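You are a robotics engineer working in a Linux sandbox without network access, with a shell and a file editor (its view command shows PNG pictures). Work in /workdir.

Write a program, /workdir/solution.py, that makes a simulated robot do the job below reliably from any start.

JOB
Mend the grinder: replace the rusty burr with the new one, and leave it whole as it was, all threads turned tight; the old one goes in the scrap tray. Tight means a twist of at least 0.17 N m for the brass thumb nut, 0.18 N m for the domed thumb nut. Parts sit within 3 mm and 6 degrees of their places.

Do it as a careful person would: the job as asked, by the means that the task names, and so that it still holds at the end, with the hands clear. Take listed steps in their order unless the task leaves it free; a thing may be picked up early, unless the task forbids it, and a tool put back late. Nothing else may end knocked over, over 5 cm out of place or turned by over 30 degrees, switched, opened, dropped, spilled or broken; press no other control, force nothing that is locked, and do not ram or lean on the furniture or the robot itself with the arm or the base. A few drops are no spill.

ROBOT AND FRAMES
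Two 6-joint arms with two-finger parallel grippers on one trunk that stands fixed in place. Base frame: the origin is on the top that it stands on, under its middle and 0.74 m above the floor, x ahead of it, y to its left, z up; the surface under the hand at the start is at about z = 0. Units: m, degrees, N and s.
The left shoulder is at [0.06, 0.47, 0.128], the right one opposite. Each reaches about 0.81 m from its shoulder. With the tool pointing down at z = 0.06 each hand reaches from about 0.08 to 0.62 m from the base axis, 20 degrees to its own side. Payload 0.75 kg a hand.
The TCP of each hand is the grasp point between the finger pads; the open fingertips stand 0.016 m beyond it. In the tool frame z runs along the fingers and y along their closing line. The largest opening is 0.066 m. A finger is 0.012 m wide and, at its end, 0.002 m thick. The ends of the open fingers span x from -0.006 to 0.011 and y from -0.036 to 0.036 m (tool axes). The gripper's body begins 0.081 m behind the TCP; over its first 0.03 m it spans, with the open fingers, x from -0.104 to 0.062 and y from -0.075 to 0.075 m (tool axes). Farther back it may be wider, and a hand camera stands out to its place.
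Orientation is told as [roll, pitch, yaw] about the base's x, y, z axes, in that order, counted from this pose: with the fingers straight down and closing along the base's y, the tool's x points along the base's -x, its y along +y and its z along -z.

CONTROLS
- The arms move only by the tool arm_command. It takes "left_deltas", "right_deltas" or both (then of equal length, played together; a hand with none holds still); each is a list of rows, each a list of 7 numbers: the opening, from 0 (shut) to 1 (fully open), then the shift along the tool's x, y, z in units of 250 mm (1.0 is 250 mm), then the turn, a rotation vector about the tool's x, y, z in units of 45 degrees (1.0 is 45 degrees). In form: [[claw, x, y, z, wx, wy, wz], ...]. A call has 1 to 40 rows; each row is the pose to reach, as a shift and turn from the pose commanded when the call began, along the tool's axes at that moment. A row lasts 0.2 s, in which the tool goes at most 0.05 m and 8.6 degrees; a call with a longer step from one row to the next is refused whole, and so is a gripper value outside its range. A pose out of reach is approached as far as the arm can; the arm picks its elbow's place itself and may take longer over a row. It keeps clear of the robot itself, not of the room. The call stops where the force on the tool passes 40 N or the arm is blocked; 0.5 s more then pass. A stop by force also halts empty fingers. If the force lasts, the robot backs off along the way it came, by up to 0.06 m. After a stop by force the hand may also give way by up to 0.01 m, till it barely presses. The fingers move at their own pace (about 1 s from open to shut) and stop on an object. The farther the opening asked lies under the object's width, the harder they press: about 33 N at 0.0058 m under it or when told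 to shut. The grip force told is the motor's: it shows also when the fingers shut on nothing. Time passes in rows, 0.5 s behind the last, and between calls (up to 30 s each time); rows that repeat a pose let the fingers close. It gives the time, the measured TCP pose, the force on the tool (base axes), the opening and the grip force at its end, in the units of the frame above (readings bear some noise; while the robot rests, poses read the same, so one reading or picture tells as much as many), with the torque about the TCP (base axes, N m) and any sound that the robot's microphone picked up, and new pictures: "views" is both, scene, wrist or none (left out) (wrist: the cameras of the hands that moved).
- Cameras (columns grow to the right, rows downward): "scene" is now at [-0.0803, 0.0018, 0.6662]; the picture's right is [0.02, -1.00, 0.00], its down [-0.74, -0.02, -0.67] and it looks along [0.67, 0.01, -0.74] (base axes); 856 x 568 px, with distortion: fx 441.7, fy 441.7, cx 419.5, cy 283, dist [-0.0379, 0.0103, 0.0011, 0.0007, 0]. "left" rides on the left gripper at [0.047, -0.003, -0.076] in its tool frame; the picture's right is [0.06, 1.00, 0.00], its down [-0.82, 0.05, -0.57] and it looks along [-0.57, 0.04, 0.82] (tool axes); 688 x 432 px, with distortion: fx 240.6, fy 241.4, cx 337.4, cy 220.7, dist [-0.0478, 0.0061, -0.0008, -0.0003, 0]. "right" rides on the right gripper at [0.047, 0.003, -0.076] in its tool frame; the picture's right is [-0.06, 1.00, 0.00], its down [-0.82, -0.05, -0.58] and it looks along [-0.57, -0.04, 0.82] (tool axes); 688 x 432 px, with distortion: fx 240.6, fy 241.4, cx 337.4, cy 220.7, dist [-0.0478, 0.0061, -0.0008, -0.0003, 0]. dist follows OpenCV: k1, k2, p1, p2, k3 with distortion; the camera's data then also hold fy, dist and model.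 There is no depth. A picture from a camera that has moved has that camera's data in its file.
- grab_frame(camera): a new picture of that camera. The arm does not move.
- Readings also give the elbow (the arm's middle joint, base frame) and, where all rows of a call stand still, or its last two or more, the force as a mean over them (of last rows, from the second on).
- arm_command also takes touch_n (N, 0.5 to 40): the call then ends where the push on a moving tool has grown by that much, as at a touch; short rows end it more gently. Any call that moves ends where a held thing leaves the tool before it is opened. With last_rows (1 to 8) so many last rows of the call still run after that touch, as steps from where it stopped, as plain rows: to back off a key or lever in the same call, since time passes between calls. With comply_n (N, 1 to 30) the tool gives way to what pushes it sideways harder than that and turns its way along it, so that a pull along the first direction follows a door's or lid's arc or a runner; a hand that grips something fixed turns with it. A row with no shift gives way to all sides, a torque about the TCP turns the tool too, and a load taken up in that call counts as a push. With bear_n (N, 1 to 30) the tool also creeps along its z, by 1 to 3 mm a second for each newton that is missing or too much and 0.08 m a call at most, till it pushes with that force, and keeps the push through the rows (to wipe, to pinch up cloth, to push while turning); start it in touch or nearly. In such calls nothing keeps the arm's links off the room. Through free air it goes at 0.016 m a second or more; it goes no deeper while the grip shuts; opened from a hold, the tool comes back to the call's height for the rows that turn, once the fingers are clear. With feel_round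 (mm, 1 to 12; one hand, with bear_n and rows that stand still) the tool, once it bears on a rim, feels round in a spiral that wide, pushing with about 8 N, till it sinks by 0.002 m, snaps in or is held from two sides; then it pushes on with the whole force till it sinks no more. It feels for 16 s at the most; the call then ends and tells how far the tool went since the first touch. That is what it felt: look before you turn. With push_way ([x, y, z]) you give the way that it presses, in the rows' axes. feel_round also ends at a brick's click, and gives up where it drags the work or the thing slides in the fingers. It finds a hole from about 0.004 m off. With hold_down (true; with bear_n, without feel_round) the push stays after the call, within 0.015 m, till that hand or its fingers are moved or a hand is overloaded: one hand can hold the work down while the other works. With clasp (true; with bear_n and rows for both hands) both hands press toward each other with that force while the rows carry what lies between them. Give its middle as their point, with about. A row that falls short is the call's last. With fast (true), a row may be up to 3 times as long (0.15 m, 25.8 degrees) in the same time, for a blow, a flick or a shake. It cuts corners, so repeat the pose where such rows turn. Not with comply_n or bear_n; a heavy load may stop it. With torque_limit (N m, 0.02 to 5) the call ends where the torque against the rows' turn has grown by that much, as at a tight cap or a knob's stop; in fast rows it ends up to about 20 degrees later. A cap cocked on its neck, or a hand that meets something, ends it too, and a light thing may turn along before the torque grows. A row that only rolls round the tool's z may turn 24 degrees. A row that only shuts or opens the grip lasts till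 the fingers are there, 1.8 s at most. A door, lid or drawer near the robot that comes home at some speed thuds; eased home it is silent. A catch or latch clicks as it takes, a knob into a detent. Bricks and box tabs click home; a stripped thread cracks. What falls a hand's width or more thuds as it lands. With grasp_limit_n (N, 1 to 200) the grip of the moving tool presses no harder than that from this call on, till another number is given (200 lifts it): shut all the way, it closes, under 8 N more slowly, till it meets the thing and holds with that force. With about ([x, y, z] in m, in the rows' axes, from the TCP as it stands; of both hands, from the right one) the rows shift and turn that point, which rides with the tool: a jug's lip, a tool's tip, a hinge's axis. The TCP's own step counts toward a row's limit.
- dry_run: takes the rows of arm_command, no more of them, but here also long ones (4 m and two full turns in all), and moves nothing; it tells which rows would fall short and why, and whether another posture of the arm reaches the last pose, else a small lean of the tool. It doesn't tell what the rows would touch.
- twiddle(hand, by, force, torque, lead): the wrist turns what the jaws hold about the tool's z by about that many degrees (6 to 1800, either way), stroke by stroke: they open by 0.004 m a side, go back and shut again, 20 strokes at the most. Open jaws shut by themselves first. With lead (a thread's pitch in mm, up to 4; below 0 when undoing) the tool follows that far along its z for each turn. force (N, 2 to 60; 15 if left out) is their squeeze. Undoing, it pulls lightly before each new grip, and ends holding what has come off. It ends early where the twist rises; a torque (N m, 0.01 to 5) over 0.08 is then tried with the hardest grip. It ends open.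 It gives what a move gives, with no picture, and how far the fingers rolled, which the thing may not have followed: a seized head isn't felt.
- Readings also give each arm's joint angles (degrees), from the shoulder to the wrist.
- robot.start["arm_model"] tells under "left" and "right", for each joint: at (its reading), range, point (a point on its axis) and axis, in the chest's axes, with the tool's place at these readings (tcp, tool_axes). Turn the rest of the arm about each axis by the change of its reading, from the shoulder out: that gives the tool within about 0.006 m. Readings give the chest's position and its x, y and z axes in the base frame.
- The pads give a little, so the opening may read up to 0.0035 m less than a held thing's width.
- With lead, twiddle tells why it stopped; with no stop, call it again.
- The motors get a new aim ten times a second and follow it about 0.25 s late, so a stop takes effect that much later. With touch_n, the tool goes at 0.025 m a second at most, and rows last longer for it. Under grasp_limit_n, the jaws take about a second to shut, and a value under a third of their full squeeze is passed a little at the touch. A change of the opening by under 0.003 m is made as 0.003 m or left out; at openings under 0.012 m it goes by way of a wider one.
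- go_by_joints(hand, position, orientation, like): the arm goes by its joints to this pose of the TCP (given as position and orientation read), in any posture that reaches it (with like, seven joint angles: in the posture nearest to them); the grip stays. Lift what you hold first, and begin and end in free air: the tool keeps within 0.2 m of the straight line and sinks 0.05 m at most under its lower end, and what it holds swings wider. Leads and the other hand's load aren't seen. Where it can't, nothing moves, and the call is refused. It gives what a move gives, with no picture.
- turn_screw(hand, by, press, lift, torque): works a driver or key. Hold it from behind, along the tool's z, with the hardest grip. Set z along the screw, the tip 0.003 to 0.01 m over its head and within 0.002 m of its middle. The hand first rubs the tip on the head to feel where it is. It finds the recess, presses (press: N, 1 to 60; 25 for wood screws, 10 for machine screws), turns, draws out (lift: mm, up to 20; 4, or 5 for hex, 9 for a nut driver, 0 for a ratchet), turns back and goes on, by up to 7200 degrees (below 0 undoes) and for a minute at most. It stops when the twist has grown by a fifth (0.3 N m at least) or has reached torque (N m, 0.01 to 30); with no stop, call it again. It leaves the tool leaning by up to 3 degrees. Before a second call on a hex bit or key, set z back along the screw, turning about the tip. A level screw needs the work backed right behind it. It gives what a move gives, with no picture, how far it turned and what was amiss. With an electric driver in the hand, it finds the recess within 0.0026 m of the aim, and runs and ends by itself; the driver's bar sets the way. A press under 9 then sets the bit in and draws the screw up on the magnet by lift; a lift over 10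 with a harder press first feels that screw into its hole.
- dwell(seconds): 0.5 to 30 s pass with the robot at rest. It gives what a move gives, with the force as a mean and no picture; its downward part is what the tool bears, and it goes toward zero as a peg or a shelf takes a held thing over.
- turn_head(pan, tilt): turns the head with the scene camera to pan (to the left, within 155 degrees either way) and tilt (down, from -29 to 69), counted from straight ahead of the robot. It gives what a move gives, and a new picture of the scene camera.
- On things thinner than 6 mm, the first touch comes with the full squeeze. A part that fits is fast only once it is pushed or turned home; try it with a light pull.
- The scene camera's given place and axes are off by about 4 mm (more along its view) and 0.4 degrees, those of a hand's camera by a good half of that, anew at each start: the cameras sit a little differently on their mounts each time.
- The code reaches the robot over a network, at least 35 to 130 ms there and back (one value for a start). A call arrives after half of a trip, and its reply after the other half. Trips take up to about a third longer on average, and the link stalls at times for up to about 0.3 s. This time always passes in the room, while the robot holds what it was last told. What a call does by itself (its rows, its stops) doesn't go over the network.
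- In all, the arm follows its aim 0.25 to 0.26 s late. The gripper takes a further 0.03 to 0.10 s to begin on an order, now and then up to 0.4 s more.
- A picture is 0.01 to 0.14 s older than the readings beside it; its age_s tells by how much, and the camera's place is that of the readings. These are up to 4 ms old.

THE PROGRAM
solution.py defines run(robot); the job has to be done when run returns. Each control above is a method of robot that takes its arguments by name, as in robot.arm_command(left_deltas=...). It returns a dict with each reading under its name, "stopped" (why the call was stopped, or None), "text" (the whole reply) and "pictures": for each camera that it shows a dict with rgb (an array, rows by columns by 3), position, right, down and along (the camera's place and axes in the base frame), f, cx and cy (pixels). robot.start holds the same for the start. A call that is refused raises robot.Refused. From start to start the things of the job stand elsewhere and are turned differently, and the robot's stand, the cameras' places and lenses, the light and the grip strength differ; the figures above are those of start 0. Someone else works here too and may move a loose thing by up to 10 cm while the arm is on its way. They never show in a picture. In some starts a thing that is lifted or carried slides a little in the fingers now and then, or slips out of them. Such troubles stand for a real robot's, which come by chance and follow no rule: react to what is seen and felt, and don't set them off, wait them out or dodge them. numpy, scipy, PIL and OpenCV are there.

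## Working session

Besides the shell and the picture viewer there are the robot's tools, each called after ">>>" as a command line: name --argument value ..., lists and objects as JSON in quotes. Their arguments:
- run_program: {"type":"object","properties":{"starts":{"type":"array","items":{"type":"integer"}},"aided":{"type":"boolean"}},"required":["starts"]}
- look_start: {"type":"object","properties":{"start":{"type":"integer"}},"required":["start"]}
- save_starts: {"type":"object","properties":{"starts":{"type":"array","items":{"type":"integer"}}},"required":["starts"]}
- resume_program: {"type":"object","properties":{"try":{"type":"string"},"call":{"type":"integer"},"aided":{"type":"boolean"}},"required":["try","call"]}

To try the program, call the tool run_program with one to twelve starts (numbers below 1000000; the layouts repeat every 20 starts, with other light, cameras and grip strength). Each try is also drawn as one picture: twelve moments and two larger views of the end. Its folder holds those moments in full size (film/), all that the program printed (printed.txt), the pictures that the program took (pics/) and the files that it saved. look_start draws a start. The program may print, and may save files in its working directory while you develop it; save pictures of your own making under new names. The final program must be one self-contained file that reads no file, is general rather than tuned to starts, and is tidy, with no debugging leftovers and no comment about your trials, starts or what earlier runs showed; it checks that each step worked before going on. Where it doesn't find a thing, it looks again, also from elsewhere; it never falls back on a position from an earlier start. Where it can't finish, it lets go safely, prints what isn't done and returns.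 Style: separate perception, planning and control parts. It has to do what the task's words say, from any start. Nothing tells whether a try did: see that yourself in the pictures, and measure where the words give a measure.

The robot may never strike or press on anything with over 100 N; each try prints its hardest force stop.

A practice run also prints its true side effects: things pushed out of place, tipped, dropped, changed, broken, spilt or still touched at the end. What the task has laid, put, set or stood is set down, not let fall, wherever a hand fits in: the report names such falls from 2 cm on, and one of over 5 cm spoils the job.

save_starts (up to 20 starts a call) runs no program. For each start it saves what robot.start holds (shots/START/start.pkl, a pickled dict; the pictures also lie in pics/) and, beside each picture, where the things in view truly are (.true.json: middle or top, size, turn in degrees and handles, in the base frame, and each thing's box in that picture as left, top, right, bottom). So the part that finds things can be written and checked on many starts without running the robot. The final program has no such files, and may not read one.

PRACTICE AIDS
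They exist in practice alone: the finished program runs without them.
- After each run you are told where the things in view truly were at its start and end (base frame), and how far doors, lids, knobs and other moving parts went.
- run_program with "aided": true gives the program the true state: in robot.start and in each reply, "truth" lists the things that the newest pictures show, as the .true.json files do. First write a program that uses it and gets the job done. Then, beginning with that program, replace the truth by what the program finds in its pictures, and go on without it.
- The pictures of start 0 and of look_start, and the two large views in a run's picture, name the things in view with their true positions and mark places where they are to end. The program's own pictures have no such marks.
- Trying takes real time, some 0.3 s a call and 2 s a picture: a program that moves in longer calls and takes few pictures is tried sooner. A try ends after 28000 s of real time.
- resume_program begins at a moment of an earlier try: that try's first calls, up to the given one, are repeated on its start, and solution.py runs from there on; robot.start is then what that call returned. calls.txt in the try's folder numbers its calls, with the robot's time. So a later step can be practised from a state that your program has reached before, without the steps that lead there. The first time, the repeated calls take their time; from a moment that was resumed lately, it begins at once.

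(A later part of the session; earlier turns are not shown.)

```bash
cd /workdir/dev; cat p3a_chain.py p3b_plan.py
```

```text
# ======================================================================================
# Planning
# ======================================================================================

class Chain:
    """The kinematics of one arm."""

    def __init__(self, reading, side):
        model = reading["arm_model"][side]
        chest = pose(reading["chest position"], nearest_axes(np.array(reading["chest axes"]).T))
        self.used = [i for i, axis in enumerate(model["axis"]) if np.linalg.norm(axis) > 0.5]
        self.zero = np.array(model["at"])[self.used]
        self.limits = np.array(model["range"])[self.used]
        self.points = carry(chest, np.array(model["point"])[self.used])
        self.axes = np.array(model["axis"])[self.used] @ chest[:3, :3].T
        self.axes /= np.linalg.norm(self.axes, axis=1)[:, None]
        self.shoulder = self.points[0, :2]
        self.tool = chest @ pose(model["tcp"], nearest_axes(np.array(model["tool_axes"]).T))

    def links(self, joints):
        """The tool's pose, a point on each joint's axis, and the axes."""
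        motion, points, axes = np.eye(4), [], []
        for point, axis, angle in zip(self.points, self.axes, joints - self.zero):
            points.append(carry(motion, point))
            axes.append(motion[:3, :3] @ axis)
            motion = motion @ pivot(point, axis * angle)
        return motion @ self.tool, np.array(points), np.array(axes)

    def tool_at(self, joints):
        return self.links(joints)[0]

    def forward(self, joints):
        """The tool's pose, and its step for one degree of each joint."""
        tool, points, axes = self.links(joints)
        return tool, np.vstack([np.radians(np.cross(axes, tool[:3, 3] - points)).T, axes.T])

    def blend(self, start, end, shares):
        """Joint angles along a way on which the tool's height and its distance from the shoulder change evenly."""
        def polar(tool):
            return np.array([np.linalg.norm(tool[:2, 3] - self.shoulder), tool[2, 3]])

        first, last = polar(self.tool_at(start)), polar(self.tool_at(end))
        for share in shares:
            joints = start + share * (end - start)
            tool, jacobian = self.forward(joints)
            outward, upward = first + share * (last - first) - polar(tool)
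            miss = np.r_[outward * (tool[:2, 3] - self.shoulder) / polar(tool)[0], upward, 0, 0, 0]
            yield joints + self.step(jacobian, miss)

    @staticmethod
    def step(jacobian, miss):
        """The change of the joints that makes up a small miss of the tool."""
        scale = np.array([200.0] * 3 + [1.0] * 3)
        jacobian = jacobian * scale[:, None]
        return np.linalg.solve(jacobian.T @ jacobian + 1e-4 * np.eye(6), jacobian.T @ (miss * scale))

    def solve(self, target, joints):
        """Joint angles near the given ones that reach the target, or None."""
        joints = np.array(joints, float)
        for _ in range(20):
            tool, jacobian = self.forward(joints)
            miss = difference(target, tool)
            if np.abs(miss[:3]).max() < 2.5e-5 and np.abs(miss[3:]).max() < 0.005:
                return joints
            step = self.step(jacobian, miss)
            joints += step * min(1.0, 30 / np.abs(step).max())
            joints[2] = max(joints[2], self.limits[2, 0] + 4)
        return None


PAD = np.array([0.0, 0.0, 0.010])
FINGERTIPS = np.array([[0.008, 0.0, 0.016], [-0.002, 0.0, 0.016]])
HOVER = 0.045
STEEP_LEANS = (48, -38, 38, -28, 25, -15, 0)


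@lru_cache(maxsize=None)
def hand_shape(opening):
    """The fingers and, with some margin, the gripper's body and the wrist, in the tool frame."""
    return Shape([*[Lump(hull) for hull in Fingers(opening).hulls],
                  block(0.03, opening / 2 + 0.035, (-0.081, -0.056)), block((0.03, 0.066), 0.025, (-0.09, -0.062)),
                  block((-0.107, 0.065), 0.079, (-0.14, -0.077)), lathe([(0.05, -0.25), (0.05, -0.14)], sides=8)])


def grasp_for(kind, yaw, lean=0.0):
    """The tool's pose in the frame of an upright part that it grips."""
    axes = tool_axes(yaw, lean)
    drop = -((FINGERTIPS - PAD) @ axes[2]).min()
    return pose((kind.tip + drop) * UP - axes @ PAD, axes)


def grip_frame(thing):
    """The frame from which grasps are counted: a part that stands about upright is gripped as if it stood level."""
    return thing.frame if tilt_of(thing.frame) > 13 else levelled(thing.frame)


@dataclass
class Grasp:
    """Which arm grips a part, the tool's pose in the part's frame, and the part's width there."""
    arm: object
    frame: np.ndarray
    girth: float

    def tool(self, thing):
        return grip_frame(thing) @ self.frame


@dataclass
class Turning:
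    """How a hand turns a nut: between two yaws, sweep apart, of which first is the anticlockwise one."""
    first: float
    sweep: float
    strain: float

    def used(self, yaw):
        """How far a hand at this yaw has got along the clockwise stroke."""
        return wrap(self.first - self.sweep / 2 - yaw) + self.sweep / 2


class Planner:
    """Chooses arms, grips, places and ways. Goals are "seat", "tray", "aside" and "between" (the arms)."""

    def __init__(self, world, arms):
        self.world, self.arms = world, arms
        self.turnings = {}      # the strokes chosen for this step, by arm and nut

    def next_step(self):
        """The part to move next and its goal, or None when the job is done."""
        world, self.turnings = self.world, {}
        strays = [thing for thing in world.things if thing.frame is not None and thing.raised and not thing.seated]
        stripping = not world.old_burr.placed or any(thing.buried for thing in world.things)
        steps = [(thing, "aside") for thing in strays + [thing for thing in world.stack if thing.seated and stripping]]
        steps += [(thing, "tray" if thing is world.old_burr else "seat")
                  for thing in (world.old_burr, world.new_burr, *reversed(world.stack)) if not thing.placed]
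        return steps[0] if steps else None

    def plan_move(self, thing, goal, busy_arm):
        """The part, goal and grasp of a step, or of a move that makes the step possible; None if there is none."""
        for aim in [] if thing.fallen else [goal, "between"]:
            grasp = self.plan_take(thing, aim, busy_arm)
            if grasp is not None:
                return thing, aim, grasp
            self.world.shunned.append((thing.kind.shape, thing.frame))
        for other in self.world.loose_near(thing, 0.05):
            self.world.shunned.append((other.kind.shape, other.frame))
            standing = other is not thing and not other.fallen
            grasp = self.plan_take(other, "aside", busy_arm) if standing else self.plan_rescue(other)
            if grasp is not None:
                return other, "aside", grasp
        return None

    def joints_for(self, arm, tool):
        """True joint angles for a pose of the tool, or None where it is out of easy reach."""
        way = tool[:2, 3] - arm.chain.shoulder
        if not 0.16 < np.linalg.norm(way) < 0.72:
            return None
        bearing, senses = np.degrees(np.arctan2(way[1], way[0])), np.sign(arm.chain.axes[:, 2])
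        roll = wrap(yaw_of(tool[:3, :3] @ TOOL_DOWN) - bearing)
        joints = arm.chain.solve(tool, [senses[0] * bearing, 20, 70, 0, 85, senses[5] * roll])
        if joints is None:
            return None
        joints[5] = wrap(joints[5])
        read, limits = joints - arm.offsets, arm.chain.limits
        within = (read > limits[:, 0] + [8, 8, 14, 8, 8, 6]).all() and (read < limits[:, 1] - 6).all()
        return joints if within and abs(joints[3]) < 75 and joints[4] > 20 else None

    def gap(self, arm, joints, opening, cloud, load=None):
        """The least room round the hand, the forearm and a load (shape, pose in the tool frame)."""
        tool, points, _ = arm.chain.links(joints)
        gaps = []
        for shape, frame in [(hand_shape(round(opening, 3)), tool)] + ([(load[0], tool @ load[1])] if load else []):
            corners = carry(frame, shape.corners)
            gaps += [shape.clearance(carry(inverse(frame), cloud)).min(),
                     (corners[:, 2] - self.world.level(corners, -0.004)).min()]
        elbow, forearm = points[2], points[4] - points[2]
        high = cloud[cloud[:, 2] > min(elbow[2], points[4, 2]) - 0.08] - elbow
        along = np.clip(high @ forearm / (forearm @ forearm), 0, 1)
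        return min(*gaps, np.linalg.norm(high - along[:, None] * forearm, axis=1).min(initial=1) - 0.045)

    def strain(self, arm, tool, lift, opening, cloud, load=None):
        """How awkward it is to stand at a pose and rise from it; infinite where that cannot be done."""
        tips = carry(tool, FINGERTIPS)
        tool = shifted(tool, max(0.002 if load else 0.0, (self.world.level(tips) + 0.002 - tips[:, 2]).max()) * UP)
        low = self.joints_for(arm, tool)
        high = None if low is None else self.joints_for(arm, shifted(tool, lift * UP))
        if high is None or any(self.gap(arm, joints, opening, cloud, load) < 0.0005 for joints in (low, (low + high) / 2)):
            return np.inf
        beside = carry(inverse(tool), cloud[cloud[:, 2] > tool[2, 3] - 0.012])
        crowding = max(0.0, 0.015 - hand_shape(round(opening + 0.02, 3)).clearance(beside).min())
        return 0.05 * abs(low[5]) + 0.1 * abs(low[3]) + max(0.0, 40 - high[2]) + 1000 * crowding

    def turning(self, arm, thing):
        if (arm, thing) not in self.turnings:
            self.turnings[arm, thing] = self.plan_turning(arm, thing)
        return self.turnings[arm, thing]

    def plan_turning(self, arm, thing):
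        """The widest stroke with which an arm can turn a nut on its thread, or None."""
        kind, seat, cloud = thing.kind, self.world.seat(thing), self.world.cloud(thing)
        cloud = cloud[cloud[:, 2] > seat[2, 3] + 0.004]
        tool = upright(*seat[:3, 3]) @ grasp_for(kind, 0)
        low = self.joints_for(arm, tool)
        high = self.joints_for(arm, shifted(tool, kind.clear * UP))
        if low is None or high is None:
            return None
        rolls, sense = np.arange(-160, 161, 5), np.sign(arm.chain.axes[5, 2])
        free = [self.gap(arm, np.r_[low[:5], sense * roll], kind.opening, cloud) > 0.002 for roll in rolls]
        for count in range(37, 8, -1):
            middles = [(rolls[i] + rolls[i + count - 1]) / 2 for i in range(len(rolls) - count + 1)
                       if all(free[i:i + count])]
            if middles:
                sweep = 5.0 * (count - 1)
                return Turning(min(middles, key=abs) + sweep / 2 - sense * low[5], sweep, max(0.0, 40 - high[2]))
        return None

    def parking(self, arm, thing, between=False, reserve=True):
        """Free poses on the board for a part, the handiest first."""
        world, kind = self.world, thing.kind
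        taken = [carry(frame, shape.cloud) for shape, frame in world.solids(thing) + world.fixtures]
        if reserve and world.hopper.seated and thing is not world.hopper:
            for other in self.arms:
                taken += [carry(frame, HOPPER.cloud) for _, frame in self.parking(other, world.hopper, reserve=False)[:1]]
        if world.new_burr.frame is not None and thing is not world.new_burr:
            taken.append(carry(world.new_burr.frame, circle(0.032, 0, 24)[:, :3]))
        taken += [carry(frame, shape.cloud) for shape, frame in world.shunned]
        taken = cKDTree(np.vstack(taken)[:, :2])
        footprint = kind.shape.cloud[::len(kind.shape.cloud) // 100 + 1]
        spots = world.floor_spots(0.02)
        reach = [np.linalg.norm(spots[:, :2] - other.chain.shoulder, axis=1) for other in (self.arms if between else [arm])]
        handy = (np.max(reach, 0) < 0.62) & (np.min(reach, 0) > 0.2) & (spots[:, 0] > 0.1) & (np.abs(spots[:, 1]) < 0.56)
        spots, reach = spots[handy], np.max(reach, 0)[handy]
        options = []
        for heading in headings(360, 90) if kind is CRANK_KIND else [np.eye(4)]:
            axes = world.body[:3, :3] @ heading[:3, :3]
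            points = spots[:, None] + footprint @ axes.T
            room = taken.query(points[..., :2])[0].min(1, initial=1)
            on_board = world.on_board(points, 0.004 if kind is HOPPER_KIND else 0.02).all(1)
            cost = np.linalg.norm(spots[:, :2] - world.seat(thing)[:2, 3], axis=1) + 8 * np.clip(0.04 - room, 0, 1)
            cost += 0.03 * abs(wrap(yaw_of(heading))) / 90 + 2 * np.clip(reach - 0.44, 0, 1) + 0.2 * ~on_board
            fits = (on_board | ~world.on_board(points, -0.025).any(1)) & (room > 0.012)
            options += [(100 * price, pose(spot, axes)) for price, spot in zip(cost[fits], spots[fits])]
        return sorted(options, key=lambda option: option[0])

    @staticmethod
    def ways_to_stand(kind, held, place):
        """Poses for a part on a place, with their prices: upright, or as near to that as the hand can lean."""
        if tilt_of(TOOL_DOWN @ held[:3, :3]) < 36:
            return [(0, place)] if kind.yaws else [(0, place @ heading) for heading in headings(360, 15)]
        leans = sorted(STEEP_LEANS, key=lambda lean: tilt_of(tool_axes(0, lean) @ held[:3, :3]) + 0.2 * abs(lean))[:2]
        middle = np.r_[carry(place, kind.shape.middle)[:2], place[2, 3]]
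        rests = [kind.resting(tool_axes(yaw, lean) @ held[:3, :3]) for lean in leans for yaw in range(0, 360, 30)]
        return [(3 * tilt_of(rest), shifted(rest, middle)) for rest in rests]

    def plan_put(self, arm, thing, held, goal):
        """The pose to give a part that lies in the tool as held, with its strain; None where there is none."""
        kind, world, cloud = thing.kind, self.world, self.world.cloud(thing)
        if goal == "seat" and tilt_of(TOOL_DOWN @ held[:3, :3]) > (6 if kind.thread else 36):
            return None
        if goal == "seat" and kind.thread:
            turning = self.turning(arm, thing)
            if turning is None:
                return None
            return turning.strain, pose(world.seat(thing)[:3, 3], tool_axes(turning.first) @ held[:3, :3])
        if goal == "seat":
            places, lift, load = [(0, world.seat(thing))], kind.clear, None
        elif goal == "tray":
            places, lift, load = [(0, upright(*world.tray[:2, 3], TRAY_FLOOR))], HOVER, None
        else:
            places, lift, load = self.parking(arm, thing, goal == "between")[:100], HOVER, (kind.shape, held)
        options = [(price + extra, frame) for price, place in places
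                   for extra, frame in self.ways_to_stand(kind, held, place)]
        best = None
        for price, frame in sorted(options, key=lambda option: option[0]):
            if best is not None and best[0] < price + 2:
                break
            strain = price + self.strain(arm, frame @ inverse(held), lift, kind.opening, cloud, load)
            if strain < (np.inf if best is None else best[0]) and (goal != "between" or self.shared(thing, frame)):
                best = strain, frame
        return best

    def shared(self, thing, frame):
        """Whether both arms could take a part from this pose, straight from above."""
        kind, cloud = thing.kind, self.world.cloud(thing)
        return all(any(np.isfinite(self.strain(arm, frame @ grasp_for(kind, yaw), HOVER, kind.opening + 0.01, cloud))
                       for yaw in kind.yaws or range(0, 360, 60)) for arm in self.arms)

    def plan_knob(self, busy_arm):
        """The arm and the pose of its tool in which shutting the fingers centres the crank's knob, or None."""
        place = self.world.seat(self.world.crank) @ pose((*KNOB[:2], 0))
        cloud = self.world.cloud()
        options = [(abs(lean) + (0 if arm is busy_arm else 15)
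                    + self.strain(arm, tool, KNOB_KIND.clear, FULL_OPENING, cloud), arm, tool)
                   for arm in self.arms for lean in (0, 10, 20, 30, -10, -20)
                   for tool in (place @ grasp_for(KNOB_KIND, yaw, lean) for yaw in (90, -90))]
        strain, arm, tool = min(options, key=lambda option: option[0])
        return (arm, tool) if np.isfinite(strain) else None

    def grips(self, arm, thing, lean):
        """The grasps with which an arm can take a standing part, with their strains, the easiest first."""
        kind, cloud = thing.kind, self.world.cloud(thing)
        if thing.seated and kind.thread:
            turning = None if lean else self.turning(arm, thing)
            if turning is None:
                return []
            return [(turning.strain, Grasp(arm, grasp_for(kind, turning.first - yaw_of(thing.frame)), kind.girth))]
        grasps = [Grasp(arm, grasp_for(kind, yaw, lean), kind.girth) for yaw in kind.yaws or range(0, 360, 15)]
        lift = kind.clear if thing.seated else HOVER
        options = [(self.strain(arm, grasp.tool(thing), lift, kind.opening, cloud), grasp) for grasp in grasps]
        options = sorted((option for option in options if np.isfinite(option[0])), key=lambda option: option[0])
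        return options if kind.yaws else options[:1]

    def plan_take(self, thing, goal, busy_arm):
        """The grasp that brings a standing part to its goal in one go, or None."""
        best, least = None, np.inf
        for lean in (0, 10, -10, 20, -20, 30, -30):
            for arm in self.arms:
                price = abs(lean) + (0 if arm is busy_arm else 4)
                for strain, grasp in self.grips(arm, thing, lean) if price < least else []:
                    put = self.plan_put(arm, thing, inverse(grasp.frame), goal) if price + strain < least else None
                    if put is not None and price + strain + put[0] < least:
                        best, least = grasp, price + strain + put[0]
        return best

    @staticmethod
    def rough_grasps(thing):
        """All ways to pinch a part however it lies: (price, the tool's pose, girth).

        The price grows with the tilt that is left after setting it down, and where the pads meet it at a slant.
        """
        points, axis = carry(thing.frame, thing.kind.shape.cloud), thing.frame[:3, 2]
        heading = np.degrees(np.arctan2(axis[1], axis[0])) if abs(axis[2]) < 0.9 else np.degrees(np.arctan2(*thing.frame[1::-1, 0]))
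        for (rank, handle), skew, lean in product(enumerate(thing.kind.handles), range(0, 360, 30), STEEP_LEANS):
            axes = tool_axes(heading + skew, lean)
            tool = pose(carry(thing.frame, handle) - axes @ PAD, axes)
            tool = shifted(tool, max(0.0, points[:, 2].min() + 0.003 - carry(tool, FINGERTIPS)[:, 2].min()) * UP)
            x, y, z = (carry(inverse(tool), points) - FINGERTIPS.mean(0)).T
            pinched = y[(z < 0) & (np.abs(x) < 0.005 - 0.28 * z)]
            if len(pinched) and 0.012 < np.ptp(pinched) < FULL_OPENING - FINGER_ROOM:
                slant = abs(axes[:, 1] @ axis)
                price = 3 * tilt_of(TOOL_DOWN @ axes.T @ thing.frame[:3, :3]) + 600 * slant * (1.1 - slant) + 10 * rank
                yield price, tool @ pose((0, (pinched.min() + pinched.max()) / 2, 0)), np.ptp(pinched) - 0.002

    def plan_rescue(self, thing):
        """The grasp with which a fallen or hemmed-in part is best brought into the open and stood up, or None."""
        cloud, options = self.world.cloud(), []
        for price, tool, girth in sorted(self.rough_grasps(thing), key=lambda option: option[0]):
            for arm in self.arms if len(options) < 8 else []:
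                strain = self.strain(arm, tool, HOVER, girth + FINGER_ROOM, cloud)
                if np.isfinite(strain):
                    options.append((price + strain, Grasp(arm, inverse(grip_frame(thing)) @ tool, girth)))
        for _, grasp in sorted(options, key=lambda option: option[0]):
            if self.plan_put(grasp.arm, thing, inverse(grasp.frame), "aside") is not None:
                return grasp
        return None

    def lookouts(self, arm, point, distance, margin):
        """Poses of the tool from which its camera has a point in clear view, the easiest first."""
        cloud, solids, options = self.world.cloud(), self.world.solids(), []
        for lean, stretch in ((0, 1), (15, 1), (30, 1), (20, 1.2), (35, 1.2), (50, 1.3)):
            for yaw in range(0, 360, 30):
                axes = tool_axes(yaw, lean)
                eye = point - stretch * distance * axes @ turn([0, -18, 0]) @ UP
                tool = pose(eye - axes @ arm.mount[:3, 3], axes)
                joints = self.joints_for(arm, tool)
                if joints is not None and self.gap(arm, joints, FULL_OPENING, cloud) > margin:
                    hidden = hidden_by(solids, eye, point[None] + [0, 0, 0.01])[0]
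                    strain = 0.1 * abs(joints[5]) + 0.5 * max(0, 40 - joints[2])
                    options.append((lean + 100 * (stretch - 1) + strain + 60 * hidden, tool))
        return [tool for _, tool in sorted(options, key=lambda option: option[0])]

    def route(self, arm, tool, opening, load=None, margin=0.014):
        """Joint angles to pass on the shortest clear way to a pose of the tool."""
        start, end, cloud = arm.joints + arm.offsets, self.joints_for(arm, tool), self.world.cloud()
        if end is None:
            raise Trouble(f"the {arm.side} arm cannot reach {tool[:3, 3].round(3)}")
        ends = [(arm.chain.tool_at(joints)[:3, 3], self.gap(arm, joints, opening, cloud, load)) for joints in (start, end)]

        def raised(joints, z):
            """The pose of these joints at another height, drawn in toward the shoulder as far as it must be."""
            frame = arm.chain.tool_at(joints)
            inward = np.r_[arm.chain.shoulder - frame[:2, 3], 0]
            for share in (0, 0.04, 0.08, 0.15, 0.25):
                found = arm.chain.solve(shifted(frame, share * inward + (z - frame[2, 3]) * UP), joints)
                if found is not None and found[2] - arm.offsets[2] > arm.chain.limits[2, 0] + 12 and found[4] < 120:
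                    return found
            return joints

        def is_clear(a, b, growth):
            count = int(np.abs((b - a) * [1, 1, 1, 0.4, 0.4, 0.25]).max() / 1.2) + 2
            coarse_first = sorted(range(1, count), key=lambda index: -(index & -index))
            for joints in arm.chain.blend(a, b, np.array(coarse_first) / (count - 1)):
                position = arm.chain.tool_at(joints)[:3, 3]
                need = min(margin, *(room - 0.002 + growth * np.linalg.norm(position - point) for point, room in ends))
                if self.gap(arm, joints, opening, cloud, load) < need:
                    return False
            return True

        heights = [point[2] for point, _ in ends]
        ways = [[]]
        for z in np.r_[max(heights), np.arange(min(heights) + 0.015, 0.36, 0.025)]:
            ways += [[raised(start + share * (end - start), z)] for share in (0, 0.3, 0.5, 0.7, 1)]
            ways += [[raised(start + share * (end - start), z) for share in shares] for shares in ((0, 1), (0.2, 0.8))]
            ways.append([raised(joints, z) for joints in (start, (start + end) / [4, 2, 2, 2, 2, 2], end)])

        def length(way):
            points = [arm.chain.tool_at(joints)[:3, 3] for joints in (start, *way, end)]
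            return np.linalg.norm(np.diff(points, axis=0), axis=1).sum() + 0.02 * len(way)

        ways.sort(key=length)
        for growth in (0.2, 0.05, 0.0):
            for way in ways:
                if all(is_clear(a, b, growth) for a, b in zip([start, *way], [*way, end])):
                    return [*way, end]
        raise Trouble(f"the {arm.side} arm has no clear way to {tool[:3, 3].round(3)}")
```

```bash
cd /workdir/dev; cat p4_arm.py; sed -n 1,300p p5_job.py
```

```text
# ======================================================================================
# Control: the arms
# ======================================================================================

class Arm:
    """One arm. Its true pose is the read one, put right by joint offsets that are learnt from pictures.

    Friction holds each joint till its command leads it by some slack; the commands make up for that.
    """

    NEGLIGIBLE = np.array([0.03, 0.04, 0.04, 0.10, 0.10, 0.15])

    def __init__(self, rig, side):
        self.rig, self.side = rig, side
        self.chain = Chain(rig.reading, side)
        self.offsets, self.lead = np.zeros(6), np.zeros(6)
        self.update()
        self.opening = min(self.width, FULL_OPENING)
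        self.mount = inverse(self.pose) @ View(rig.reading["pictures"][side]).frame

    def read(self, name):
        return self.rig.reading[self.side + "_" + name]

    def update(self):
        """Takes the joint angles from the tool's read pose, which is given more finely than they are."""
        axes = Rotation.from_euler("xyz", self.read("orientation"), degrees=True).as_matrix() @ TOOL_DOWN
        coarse = np.array(self.read("joint angles"))[self.chain.used]
        fine = self.chain.solve(pose(self.read("position"), axes), coarse)
        self.joints = coarse if fine is None else fine

    @property
    def width(self):
        return self.read("grip_width")

    @property
    def pose(self):
        return self.chain.tool_at(self.joints + self.offsets)

    @property
    def yaw(self):
        return yaw_of(self.pose[:3, :3] @ TOOL_DOWN)

    def slack(self):
        """How far each joint's command must lead it; the shoulder's friction grows with the reach."""
        reach = np.linalg.norm(self.pose[:2, 3] - self.chain.shoulder)
        return np.array([0.11, 0.1 + 0.95 * reach, 0.32, 0.04, 0.12, 0.05])

    def send(self, steps, openings=None, **options):
        """Plays poses, given from the commanded one, as the rows of one call; gives why it stopped, if it did."""
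        openings = [self.opening] * len(steps) if openings is None else openings
        rows = [[float(value) for value in (opening / FULL_OPENING, *(step[:3, 3] / 0.25), *(turn_of(step) / 45))]
                for opening, step in zip(openings, steps)]
        self.opening, before = openings[-1], self.joints
        reply = self.rig.call("arm_command", **{self.side + "_deltas": rows}, **options)
        self.lead = np.zeros(6) if reply["stopped"] else self.lead + np.r_[(before - self.joints)[:5], 0]
        return reply["stopped"] or ("fell short of its aim" if "out of reach" in reply["text"] else None)

    def follow(self, path, touching=False):
        """Moves through true joint angles, a row each. In touch, what the joints fall short counts as a push."""
        before, slack = self.joints, self.slack()
        origin = inverse(self.chain.tool_at(before + self.lead))
        reached, way, steps = before, np.zeros(6), []
        for wanted in np.array(path) - self.offsets:
            moves = np.abs(wanted - reached) > self.NEGLIGIBLE
            way, reached = np.where(moves, np.sign(wanted - reached), way), np.where(moves, wanted, reached)
            command = wanted + way * slack
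            steps.append(origin @ self.chain.tool_at(command))
        stopped = self.send(steps)
        self.lead = command - self.joints
        if stopped:
            self.lead = np.zeros(6)
        elif not touching:
            went = way * (self.joints - before) > 0.1
            self.lead = np.where(went, way * slack, np.clip(self.lead, -slack, slack))
        return stopped

    def go(self, target, pace=0.012, touching=False):
        """Moves the tool along a straight line."""
        path = [self.joints + self.offsets]
        for frame in between(self.pose, target, pace):
            path.append(self.chain.solve(frame, path[-1]))
            if path[-1] is None:
                raise Trouble(f"the {self.side} arm cannot reach {target[:3, 3].round(3)}")
        return self.follow(path[1:], touching)

    def swing(self, end, pace=0.025):
        """Moves evenly in all joints to the given true angles, starting and stopping gently."""
        start = self.joints + self.offsets
        frames = [self.chain.tool_at(joints) for joints in self.chain.blend(start, end, np.linspace(0, 1, 9))]
        steps = np.array([difference(b, a) for a, b in zip(frames, frames[1:])])
        need = 8 * max(np.linalg.norm(steps[:, :3], axis=1).max() / pace, np.linalg.norm(steps[:, 3:], axis=1).max() / 5.5)
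        if need > 36:
            return self.swing(next(self.chain.blend(start, end, [0.5])), pace) or self.swing(end, pace)
        shares = np.cumsum([0.5, *np.ones(int(need)), 0.5])
        return self.follow(list(self.chain.blend(start, end, shares / shares[-1])))

    def settle(self, target, side=0.0008, height=0.002, angle=1.0, tries=4):
        """Closes in on a pose in free air; gives why it stopped, if it did."""
        stopped = None
        for _ in range(tries):
            miss = difference(target, self.pose)
            if stopped or np.hypot(*miss[:2]) < side and abs(miss[2]) < height and np.linalg.norm(miss[3:]) < angle:
                break
            stopped = self.go(target)
        return stopped

    def relax(self):
        """Takes the lead off the joints, so that the tool neither creeps nor pushes on what it touches."""
        if (np.abs(self.lead) > 0.3 * self.slack()).any():
            self.follow([self.joints + self.offsets])

    def set_opening(self, width):
        if width != self.opening:
            self.send([np.eye(4)], [width])

    def roll(self, keys, pace=23.5, **options):
        """Plays (opening, clockwise roll) keys in which the tool only turns about its own axis."""
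        steps, openings, previous = [], [], 0.0
        for opening, angle in keys:
            count = max(1, int(np.ceil(abs(angle - previous) / pace)))
            steps += [upright(0, 0, 0, previous + (angle - previous) * i / count) for i in range(1, count + 1)]
            openings += [opening] * count
            previous = angle
        return self.send(steps, openings, **options)

    def picture(self):
        """A picture of the hand's camera, posed by the arm, with what the fingers cover marked."""
        view = View(self.rig.grab(self.side))
        view.frame = self.mount
        covered = np.zeros(view.covered.shape, np.uint8)
        for hull in Fingers(self.width).hulls:
            cv2.fillConvexPoly(covered, cv2.convexHull(view.project(hull).astype(np.int32)), 1)
        view.covered = cv2.dilate(covered, np.ones((7, 7), np.uint8)) > 0
        view.frame = self.pose @ self.mount
        return view


class Rig:
    """The robot with its newest readings."""

    def __init__(self, robot):
        self.robot, self.reading = robot, dict(robot.start)
        self.arms = [Arm(self, side) for side in ("left", "right")]
        self.scene_shift = np.zeros(3)      # what the scene camera's given place is off by

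    def call(self, name, **arguments):
        try:
            reply = getattr(self.robot, name)(**arguments)
        except self.robot.Refused as refusal:
            raise Trouble(f"the robot refused a move: {refusal}") from refusal
        self.reading.update(reply)
        for arm in self.arms:
            arm.update()
        return reply

    def grab(self, camera):
        return self.robot.grab_frame(camera=camera)["pictures"][camera]

    def look(self, pan, tilt):
        view = View(self.call("turn_head", pan=pan, tilt=tilt)["pictures"]["scene"])
        view.frame = shifted(view.frame, self.scene_shift)
        return view


# ======================================================================================
# Control: skills
# ======================================================================================

class Worker:
    """Finds, takes, carries, fits and turns parts, and checks each step."""

    TIGHT = 0.29        # twist, beyond that of free turning, to which nuts are tightened

    def __init__(self, robot):
        self.rig = Rig(robot)
        self.arms = self.rig.arms
        self.world = World([arm.chain.shoulder for arm in self.arms])
        self.alignment = Alignment(self.world, self.arms)
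        self.planner = Planner(self.world, self.arms)
        self.busy = None        # the arm that is away from its rest
        self.load = None        # the thing in its hand,
        self.held = None        # that thing's pose in the tool frame, and
        self.girth = 0.0        # its width between the pads

    # ---- moving about ----

    @staticmethod
    def rest_pose(arm):
        return pose((*(arm.chain.shoulder + [0.2, 0]), 0.29), tool_axes(0))

    def travel(self, arm, tool, margin=0.014):
        """Takes a hand to a pose by a clear way, after sending the other one to its rest."""
        if self.busy is not arm:
            self.rest()
        self.busy = arm
        load = (self.load.kind.shape, self.held) if self.load else None
        for joints in self.planner.route(arm, tool, max(arm.opening, arm.width), load, margin):
            self.check(arm, arm.swing(joints, 0.025 if load else 0.032))

    def rest(self):
        if self.busy is not None:
            self.travel(self.busy, self.rest_pose(self.busy))
            self.busy = self.busy if self.load else None

    def move(self, arm, tool, pace=0.012):
        self.check(arm, arm.go(tool, pace))

    def feel(self, arm, tool, touching=True):
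        """A short move in which the load may meet something; tells whether that stopped the arm."""
        stopped = arm.go(tool, touching=touching)
        self.check_grip(arm, stopped)
        return bool(stopped)

    def check_grip(self, arm, stopped=None):
        if self.load and (abs(arm.width - self.girth) > 0.006 or "left the tool" in (stopped or "")):
            thing, self.load = self.load, None
            thing.lose(arm.pose @ self.held)
            raise Lost(f"the {thing.name} slipped out of the hand")

    def check(self, arm, stopped=None):
        """Raises if the load has left the hand or the move was cut short."""
        self.check_grip(arm, stopped)
        if stopped:
            raise Trouble(f"the {arm.side} arm {stopped}")

    # ---- looking ----

    def clear_view(self):
        for arm in self.arms:
            self.check(arm, arm.swing(self.planner.joints_for(arm, self.rest_pose(arm))))

    def survey(self):
        """Finds the grinder on its board, and aligns both arms and the scene camera to it."""
        world = self.world
        if not any(world.take_in(view) for view in self.bench_views()):
            raise Trouble("the grinder was not found on its board")
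        self.alignment.forget_body()
        seen = world.body
        for arm in reversed(self.arms):
            self.align(arm)
        shift = difference(world.body, seen)[:3]
        self.rig.scene_shift, world.board = self.rig.scene_shift + shift, shifted(world.board, shift)

    def bench_views(self, count=6):
        for pan, tilt in ((0, 56), (-24, 58), (24, 58), (0, 68), (-48, 54), (48, 54))[:count]:
            self.rest()
            yield self.rig.look(pan, tilt)

    def close_views(self, point, distance, count=1):
        """Pictures of a point from the hands' cameras, each from another side."""
        taken = []
        for arm in sorted(self.arms, key=lambda arm: distance_across(point, arm.chain.shoulder)):
            for tool in self.planner.lookouts(arm, point, distance, 0.02) if len(taken) < count else []:
                if len(taken) < count and all(np.linalg.norm(difference(tool, other)[3:]) > 70 for other in taken):
                    taken.append(tool)
                    self.travel(arm, tool)
                    arm.set_opening(FULL_OPENING)
                    view = arm.picture()
                    if point[2] > RAISED and not self.fix(arm, view, wide=True):
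                        raise Trouble("the grinder is not where it was")
                    yield view

    def align(self, arm):
        """Learns where an arm's camera sits and what its joints are off by."""
        target = carry(self.world.body, [0, 0, 0.11])
        for tool in self.planner.lookouts(arm, target, 0.23, 0.045)[:5]:
            self.travel(arm, tool, 0.045)
            arm.set_opening(FULL_OPENING)
            view = arm.picture()
            view.covered[:] = False
            mount = camera_mount(view, arm.mount, arm.width)
            if mount is not None:
                arm.mount = mount
                if self.fix(arm, arm.picture(), wide=True, tries=60):
                    return
        raise Trouble(f"the {arm.side} hand's camera does not find the grinder")

    def fix(self, arm, view, wide=False, tries=12):
        """Puts an arm's pose right by the grinder in its picture; tells whether that worked."""
        world, alignment = self.world, self.alignment
        unsure = [thing for thing in world.things if thing.seated and thing is not world.hopper]
        hints = [(thing.kind.shape, thing.frame) for thing in unsure if thing.kind.thread]
        others = [(thing.kind.shape, thing.frame) for thing in unsure if not thing.kind.thread]
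        if self.load:
            others.append((self.load.kind.shape, arm.pose @ self.held))

        def look(shoved):
            doubt = alignment.grown(arm, shoved)
            return see_tool(view, arm.pose, alignment.pose_doubt(arm, doubt), world.grinder(*unsure), hints, others,
                            tries if shoved else 1), doubt

        match, doubt = look(shoved=False)
        if (wide or match.share < 0.76) and self.load is not world.hopper:
            rival = look(shoved=True)
            if rival[0].worth() > 1.15 * match.worth():
                match, doubt = rival
        if match.share < 0.5 or match.count < 16:
            return False
        alignment.correct(arm, match, doubt)
        view.frame = arm.pose @ arm.mount
        return True

    def sight(self, arm, thing, wide=False):
        """Takes a picture of a resting part and puts its place right; tells whether it was there."""
        view, kind, solids = arm.picture(), thing.kind, self.world.solids(thing)
        pinned = thing.raised and self.fix(arm, view, wide) and thing.seated
        if pinned:
            thing.frame = pose((*self.world.seat(thing)[:2, 3], thing.frame[2, 3]), thing.frame[:3, :3])
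        tilt = 0.7 + 0.25 * min(tilt_of(thing.frame), 12)
        angle = [2, 1, 5] if kind is CRANK_KIND and not thing.fallen else leeway(kind, tilt, 3)
        searches = [([0.005, 0.005, 0.003] if wide else 0.002, 0.55 if pinned else 0.4)]
        for shift, least in [([0.0008, 0.0008, 0.002], 0.36)] * bool(pinned) + searches:
            match = see_part(view, kind.shape, thing.frame, shift, angle, solids, 10 if wide else 1)
            for twin in [] if thing.seated else twins(kind, match.frame):
                rival = see_part(view, kind.shape, twin, 0.002, angle, solids)
                proofs = [evidence(view, self.world, thing, each.frame) for each in (match, rival)]
                match = rival if proofs[1] > 1.2 * proofs[0] + 0.5 else match
            if match.share > least and match.count >= 12:
                thing.frame = match.frame
                return True
        return pinned and not kind.thread

    def sight_load(self, arm, view, floor=0.0):
        """Puts right where the load lies in the hand: it may have swung, or slid as far down as the floor."""
        kind = self.load.kind
        expected, pads = arm.pose @ self.held, arm.pose @ pose(PAD)
        guesses = [(1 - 15 * abs(slide), shifted(expected, -slide * UP)) for slide in (0, -0.004, 0.004, 0.008, 0.012)]
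        guesses += [(0.9, pivot(pads[:3, 3], swing * pads[:3, 1]) @ expected) for swing in (-12, -6, 6, 12)]
        best, merit, lowest = None, 0.0, min(floor, expected[2, 3]) - 0.0025
        for trust, guess in guesses:
            match = see_load(view, kind.shape, guess, pads, bool(kind.yaws), self.world.grinder())
            if trust * match.share > 0.3 and trust ** 2 * match.worth() > merit and match.frame[2, 3] > lowest:
                best, merit = match, trust ** 2 * match.worth()
        if best is not None:
            self.held = inverse(arm.pose) @ best.frame
        return best is not None

    # ---- searching ----

    def search_views(self, last):
        """Pictures, each with the middle and the radius of what to search in it, beginning at a last known pose."""
        points = carry(self.world.body, [(x, y, 0) for x, y in (
            (0.16, 0), (0.12, 0.2), (-0.08, 0.2), (-0.17, 0), (-0.08, -0.2), (0.12, -0.2), (0.02, -0.42), (0.02, 0.4))])
        for point in [] if last is None else [np.r_[last[:2, 3], BOARD_TOP]]:
            yield from ((view, point, 0.2) for view in self.close_views(point, 0.27))
        yield from ((view, self.world.body[:3, 3], 1.0) for view in self.bench_views(3))
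        for point in [*points, carry(self.world.body, [0, 0, 0.09])]:
            yield from ((view, point, 0.17) for view in self.close_views(point, 0.24, 3 if point[2] > RAISED else 1))

    def suspects(self, thing):
        """Points at which a lost part seems to lie: likely ones as they are seen, then the best of the others."""
        doubtful = []
        for view, near, within in self.search_views(thing.last):
            for merit, match in part_guesses(view, self.world, thing, near, within)[:2]:
                point = carry(match.frame, thing.kind.shape.middle)
                if merit > 0.82:
                    yield point
                elif merit > 0.68:
                    doubtful.append((merit, point))
        yield from (point for _, point in sorted(doubtful, key=lambda pair: -pair[0])[:5])

    def find(self, thing):
        """Looks for a part on its seat, round where it was lost, and all over the bench; tells whether it is found."""
        world, middle = self.world, thing.kind.shape.middle
        if thing.last is not None and distance_across(thing.last[:3, 3], world.seat(thing)[:3, 3]) < 0.03:
            for view in self.close_views(carry(world.seat(thing), middle), 0.18, 2):
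                thing.frame = find_on_seat(view, world, thing)
                if thing.frame is not None:
                    thing.seated = True
                    return True
        checked = []
        for point in self.suspects(thing):
            if all(np.linalg.norm(point - other) > 0.02 for other in checked):
                checked.append(point)
                views = list(self.close_views(point, 0.14 + thing.kind.shape.radius, 2))
                thing.frame = recognise(views, world, thing, point)
                if thing.frame is not None:
                    return True
        return False

    def find_tray(self, views):
        self.world.tray = next((frame for frame in (find_tray(view, self.world) for view in views) if frame is not None), None)
        return self.world.tray is not None

    def find_all(self):
        """Finds whatever is lost, except what has fallen into the hopper while that is still on."""
        world = self.world
        if world.tray is None and not self.find_tray(self.bench_views()):
            raise Impasse("the scrap tray was not found")
        for thing in world.things:
            if thing.frame is None and not (thing.buried and world.hopper.seated):
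                thing.buried = not self.find(thing)
                if thing.buried and not world.may_hide(thing):
                    raise Impasse(f"the {thing.name} was not found")
                if thing is world.old_burr:
                    thing.placed = world.in_tray(thing)

    # ---- taking ----

    def approach(self, thing, grasp):
        """Brings the open fingers round a part, steering by the hand's camera."""
        arm = grasp.arm
        if self.busy is not arm:
            self.rest()
        arm.set_opening(grasp.girth + FINGER_ROOM)
        hover = min(thing.kind.clear, 0.06) if thing.seated else HOVER
        self.travel(arm, shifted(grasp.tool(thing), hover * UP))
        for height in (0.022, 0.0):
            self.insist(arm, thing, wide=height > 0)
            tool = grasp.tool(thing)
            arm.settle(shifted(tool, (arm.pose[2, 3] - tool[2, 3]) * UP), side=0.0025, angle=2)
            self.move(arm, shifted(tool, (height + 0.002) * UP), 0.008)
        self.sight(arm, thing)
        self.check(arm, arm.settle(grasp.tool(thing), side=0.001, height=0.0013))
        arm.relax()

    def insist(self, arm, thing, wide=False):
        """Sights a part, a second time if need be, or else gives it up as lost."""
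        fallen = thing.fallen
        if not (self.sight(arm, thing, wide) or self.sight(arm, thing, wide=True)) or thing.fallen != fallen:
            thing.lose(thing.frame)
            raise Lost(f"the {thing.name} is not where it should be")

    def take(self, thing, grasp):
        """Grips a part, undoing it if it is a nut on its thread, and lifts it clear."""
        arm, kind, world = grasp.arm, thing.kind, self.world
        self.approach(thing, grasp)
        clear = world.seat(thing)[2, 3] + kind.clear if thing.seated else thing.frame[2, 3] + 0.022
        thing.placed = False
        if thing is world.dome and thing.seated:
            world.crank.frame = world.seat(world.crank) @ CRANK_SAG
        if thing.seated and kind.thread:
            self.unscrew(arm, thing)
        else:
            arm.set_opening(0.0)
            self.held = inverse(arm.pose) @ thing.frame
            if thing.seated and not any(self.comes_off(arm, 0.004, limit + kind.weight) for limit in (13, 20)):
                raise Trouble(f"the {thing.name} is stuck")
        self.load, self.girth, thing.frame, thing.seated = thing, grasp.girth, None, False
        self.check(arm)
        self.lift(arm, clear)
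        self.sight_load(arm, arm.picture())
        self.lift(arm, clear)

    def comes_off(self, arm, step, limit):
        """Pulls at what the hand grips, step by step up to a limit of force; tells whether it rose."""
        start = arm.pose
        for aim in step * np.arange(1, 13):
            stopped = arm.go(shifted(start, aim * UP), touching=True)
            rise, pull = arm.pose[2, 3] - start[2, 3], -arm.read("wrist_force")[2]
            if stopped or pull > limit + 5 * (rise > 0.001) and rise < aim - 0.0008:
                break
            if rise > 0.004:
                return True
        arm.relax()
        return False

    def lift(self, arm, z):
        """Raises the load straight up till its underside is at z."""
        line = arm.pose
        for _ in range(8):
            rise = z - (arm.pose @ self.held)[2, 3]
            if rise < 0.003:
                return
```

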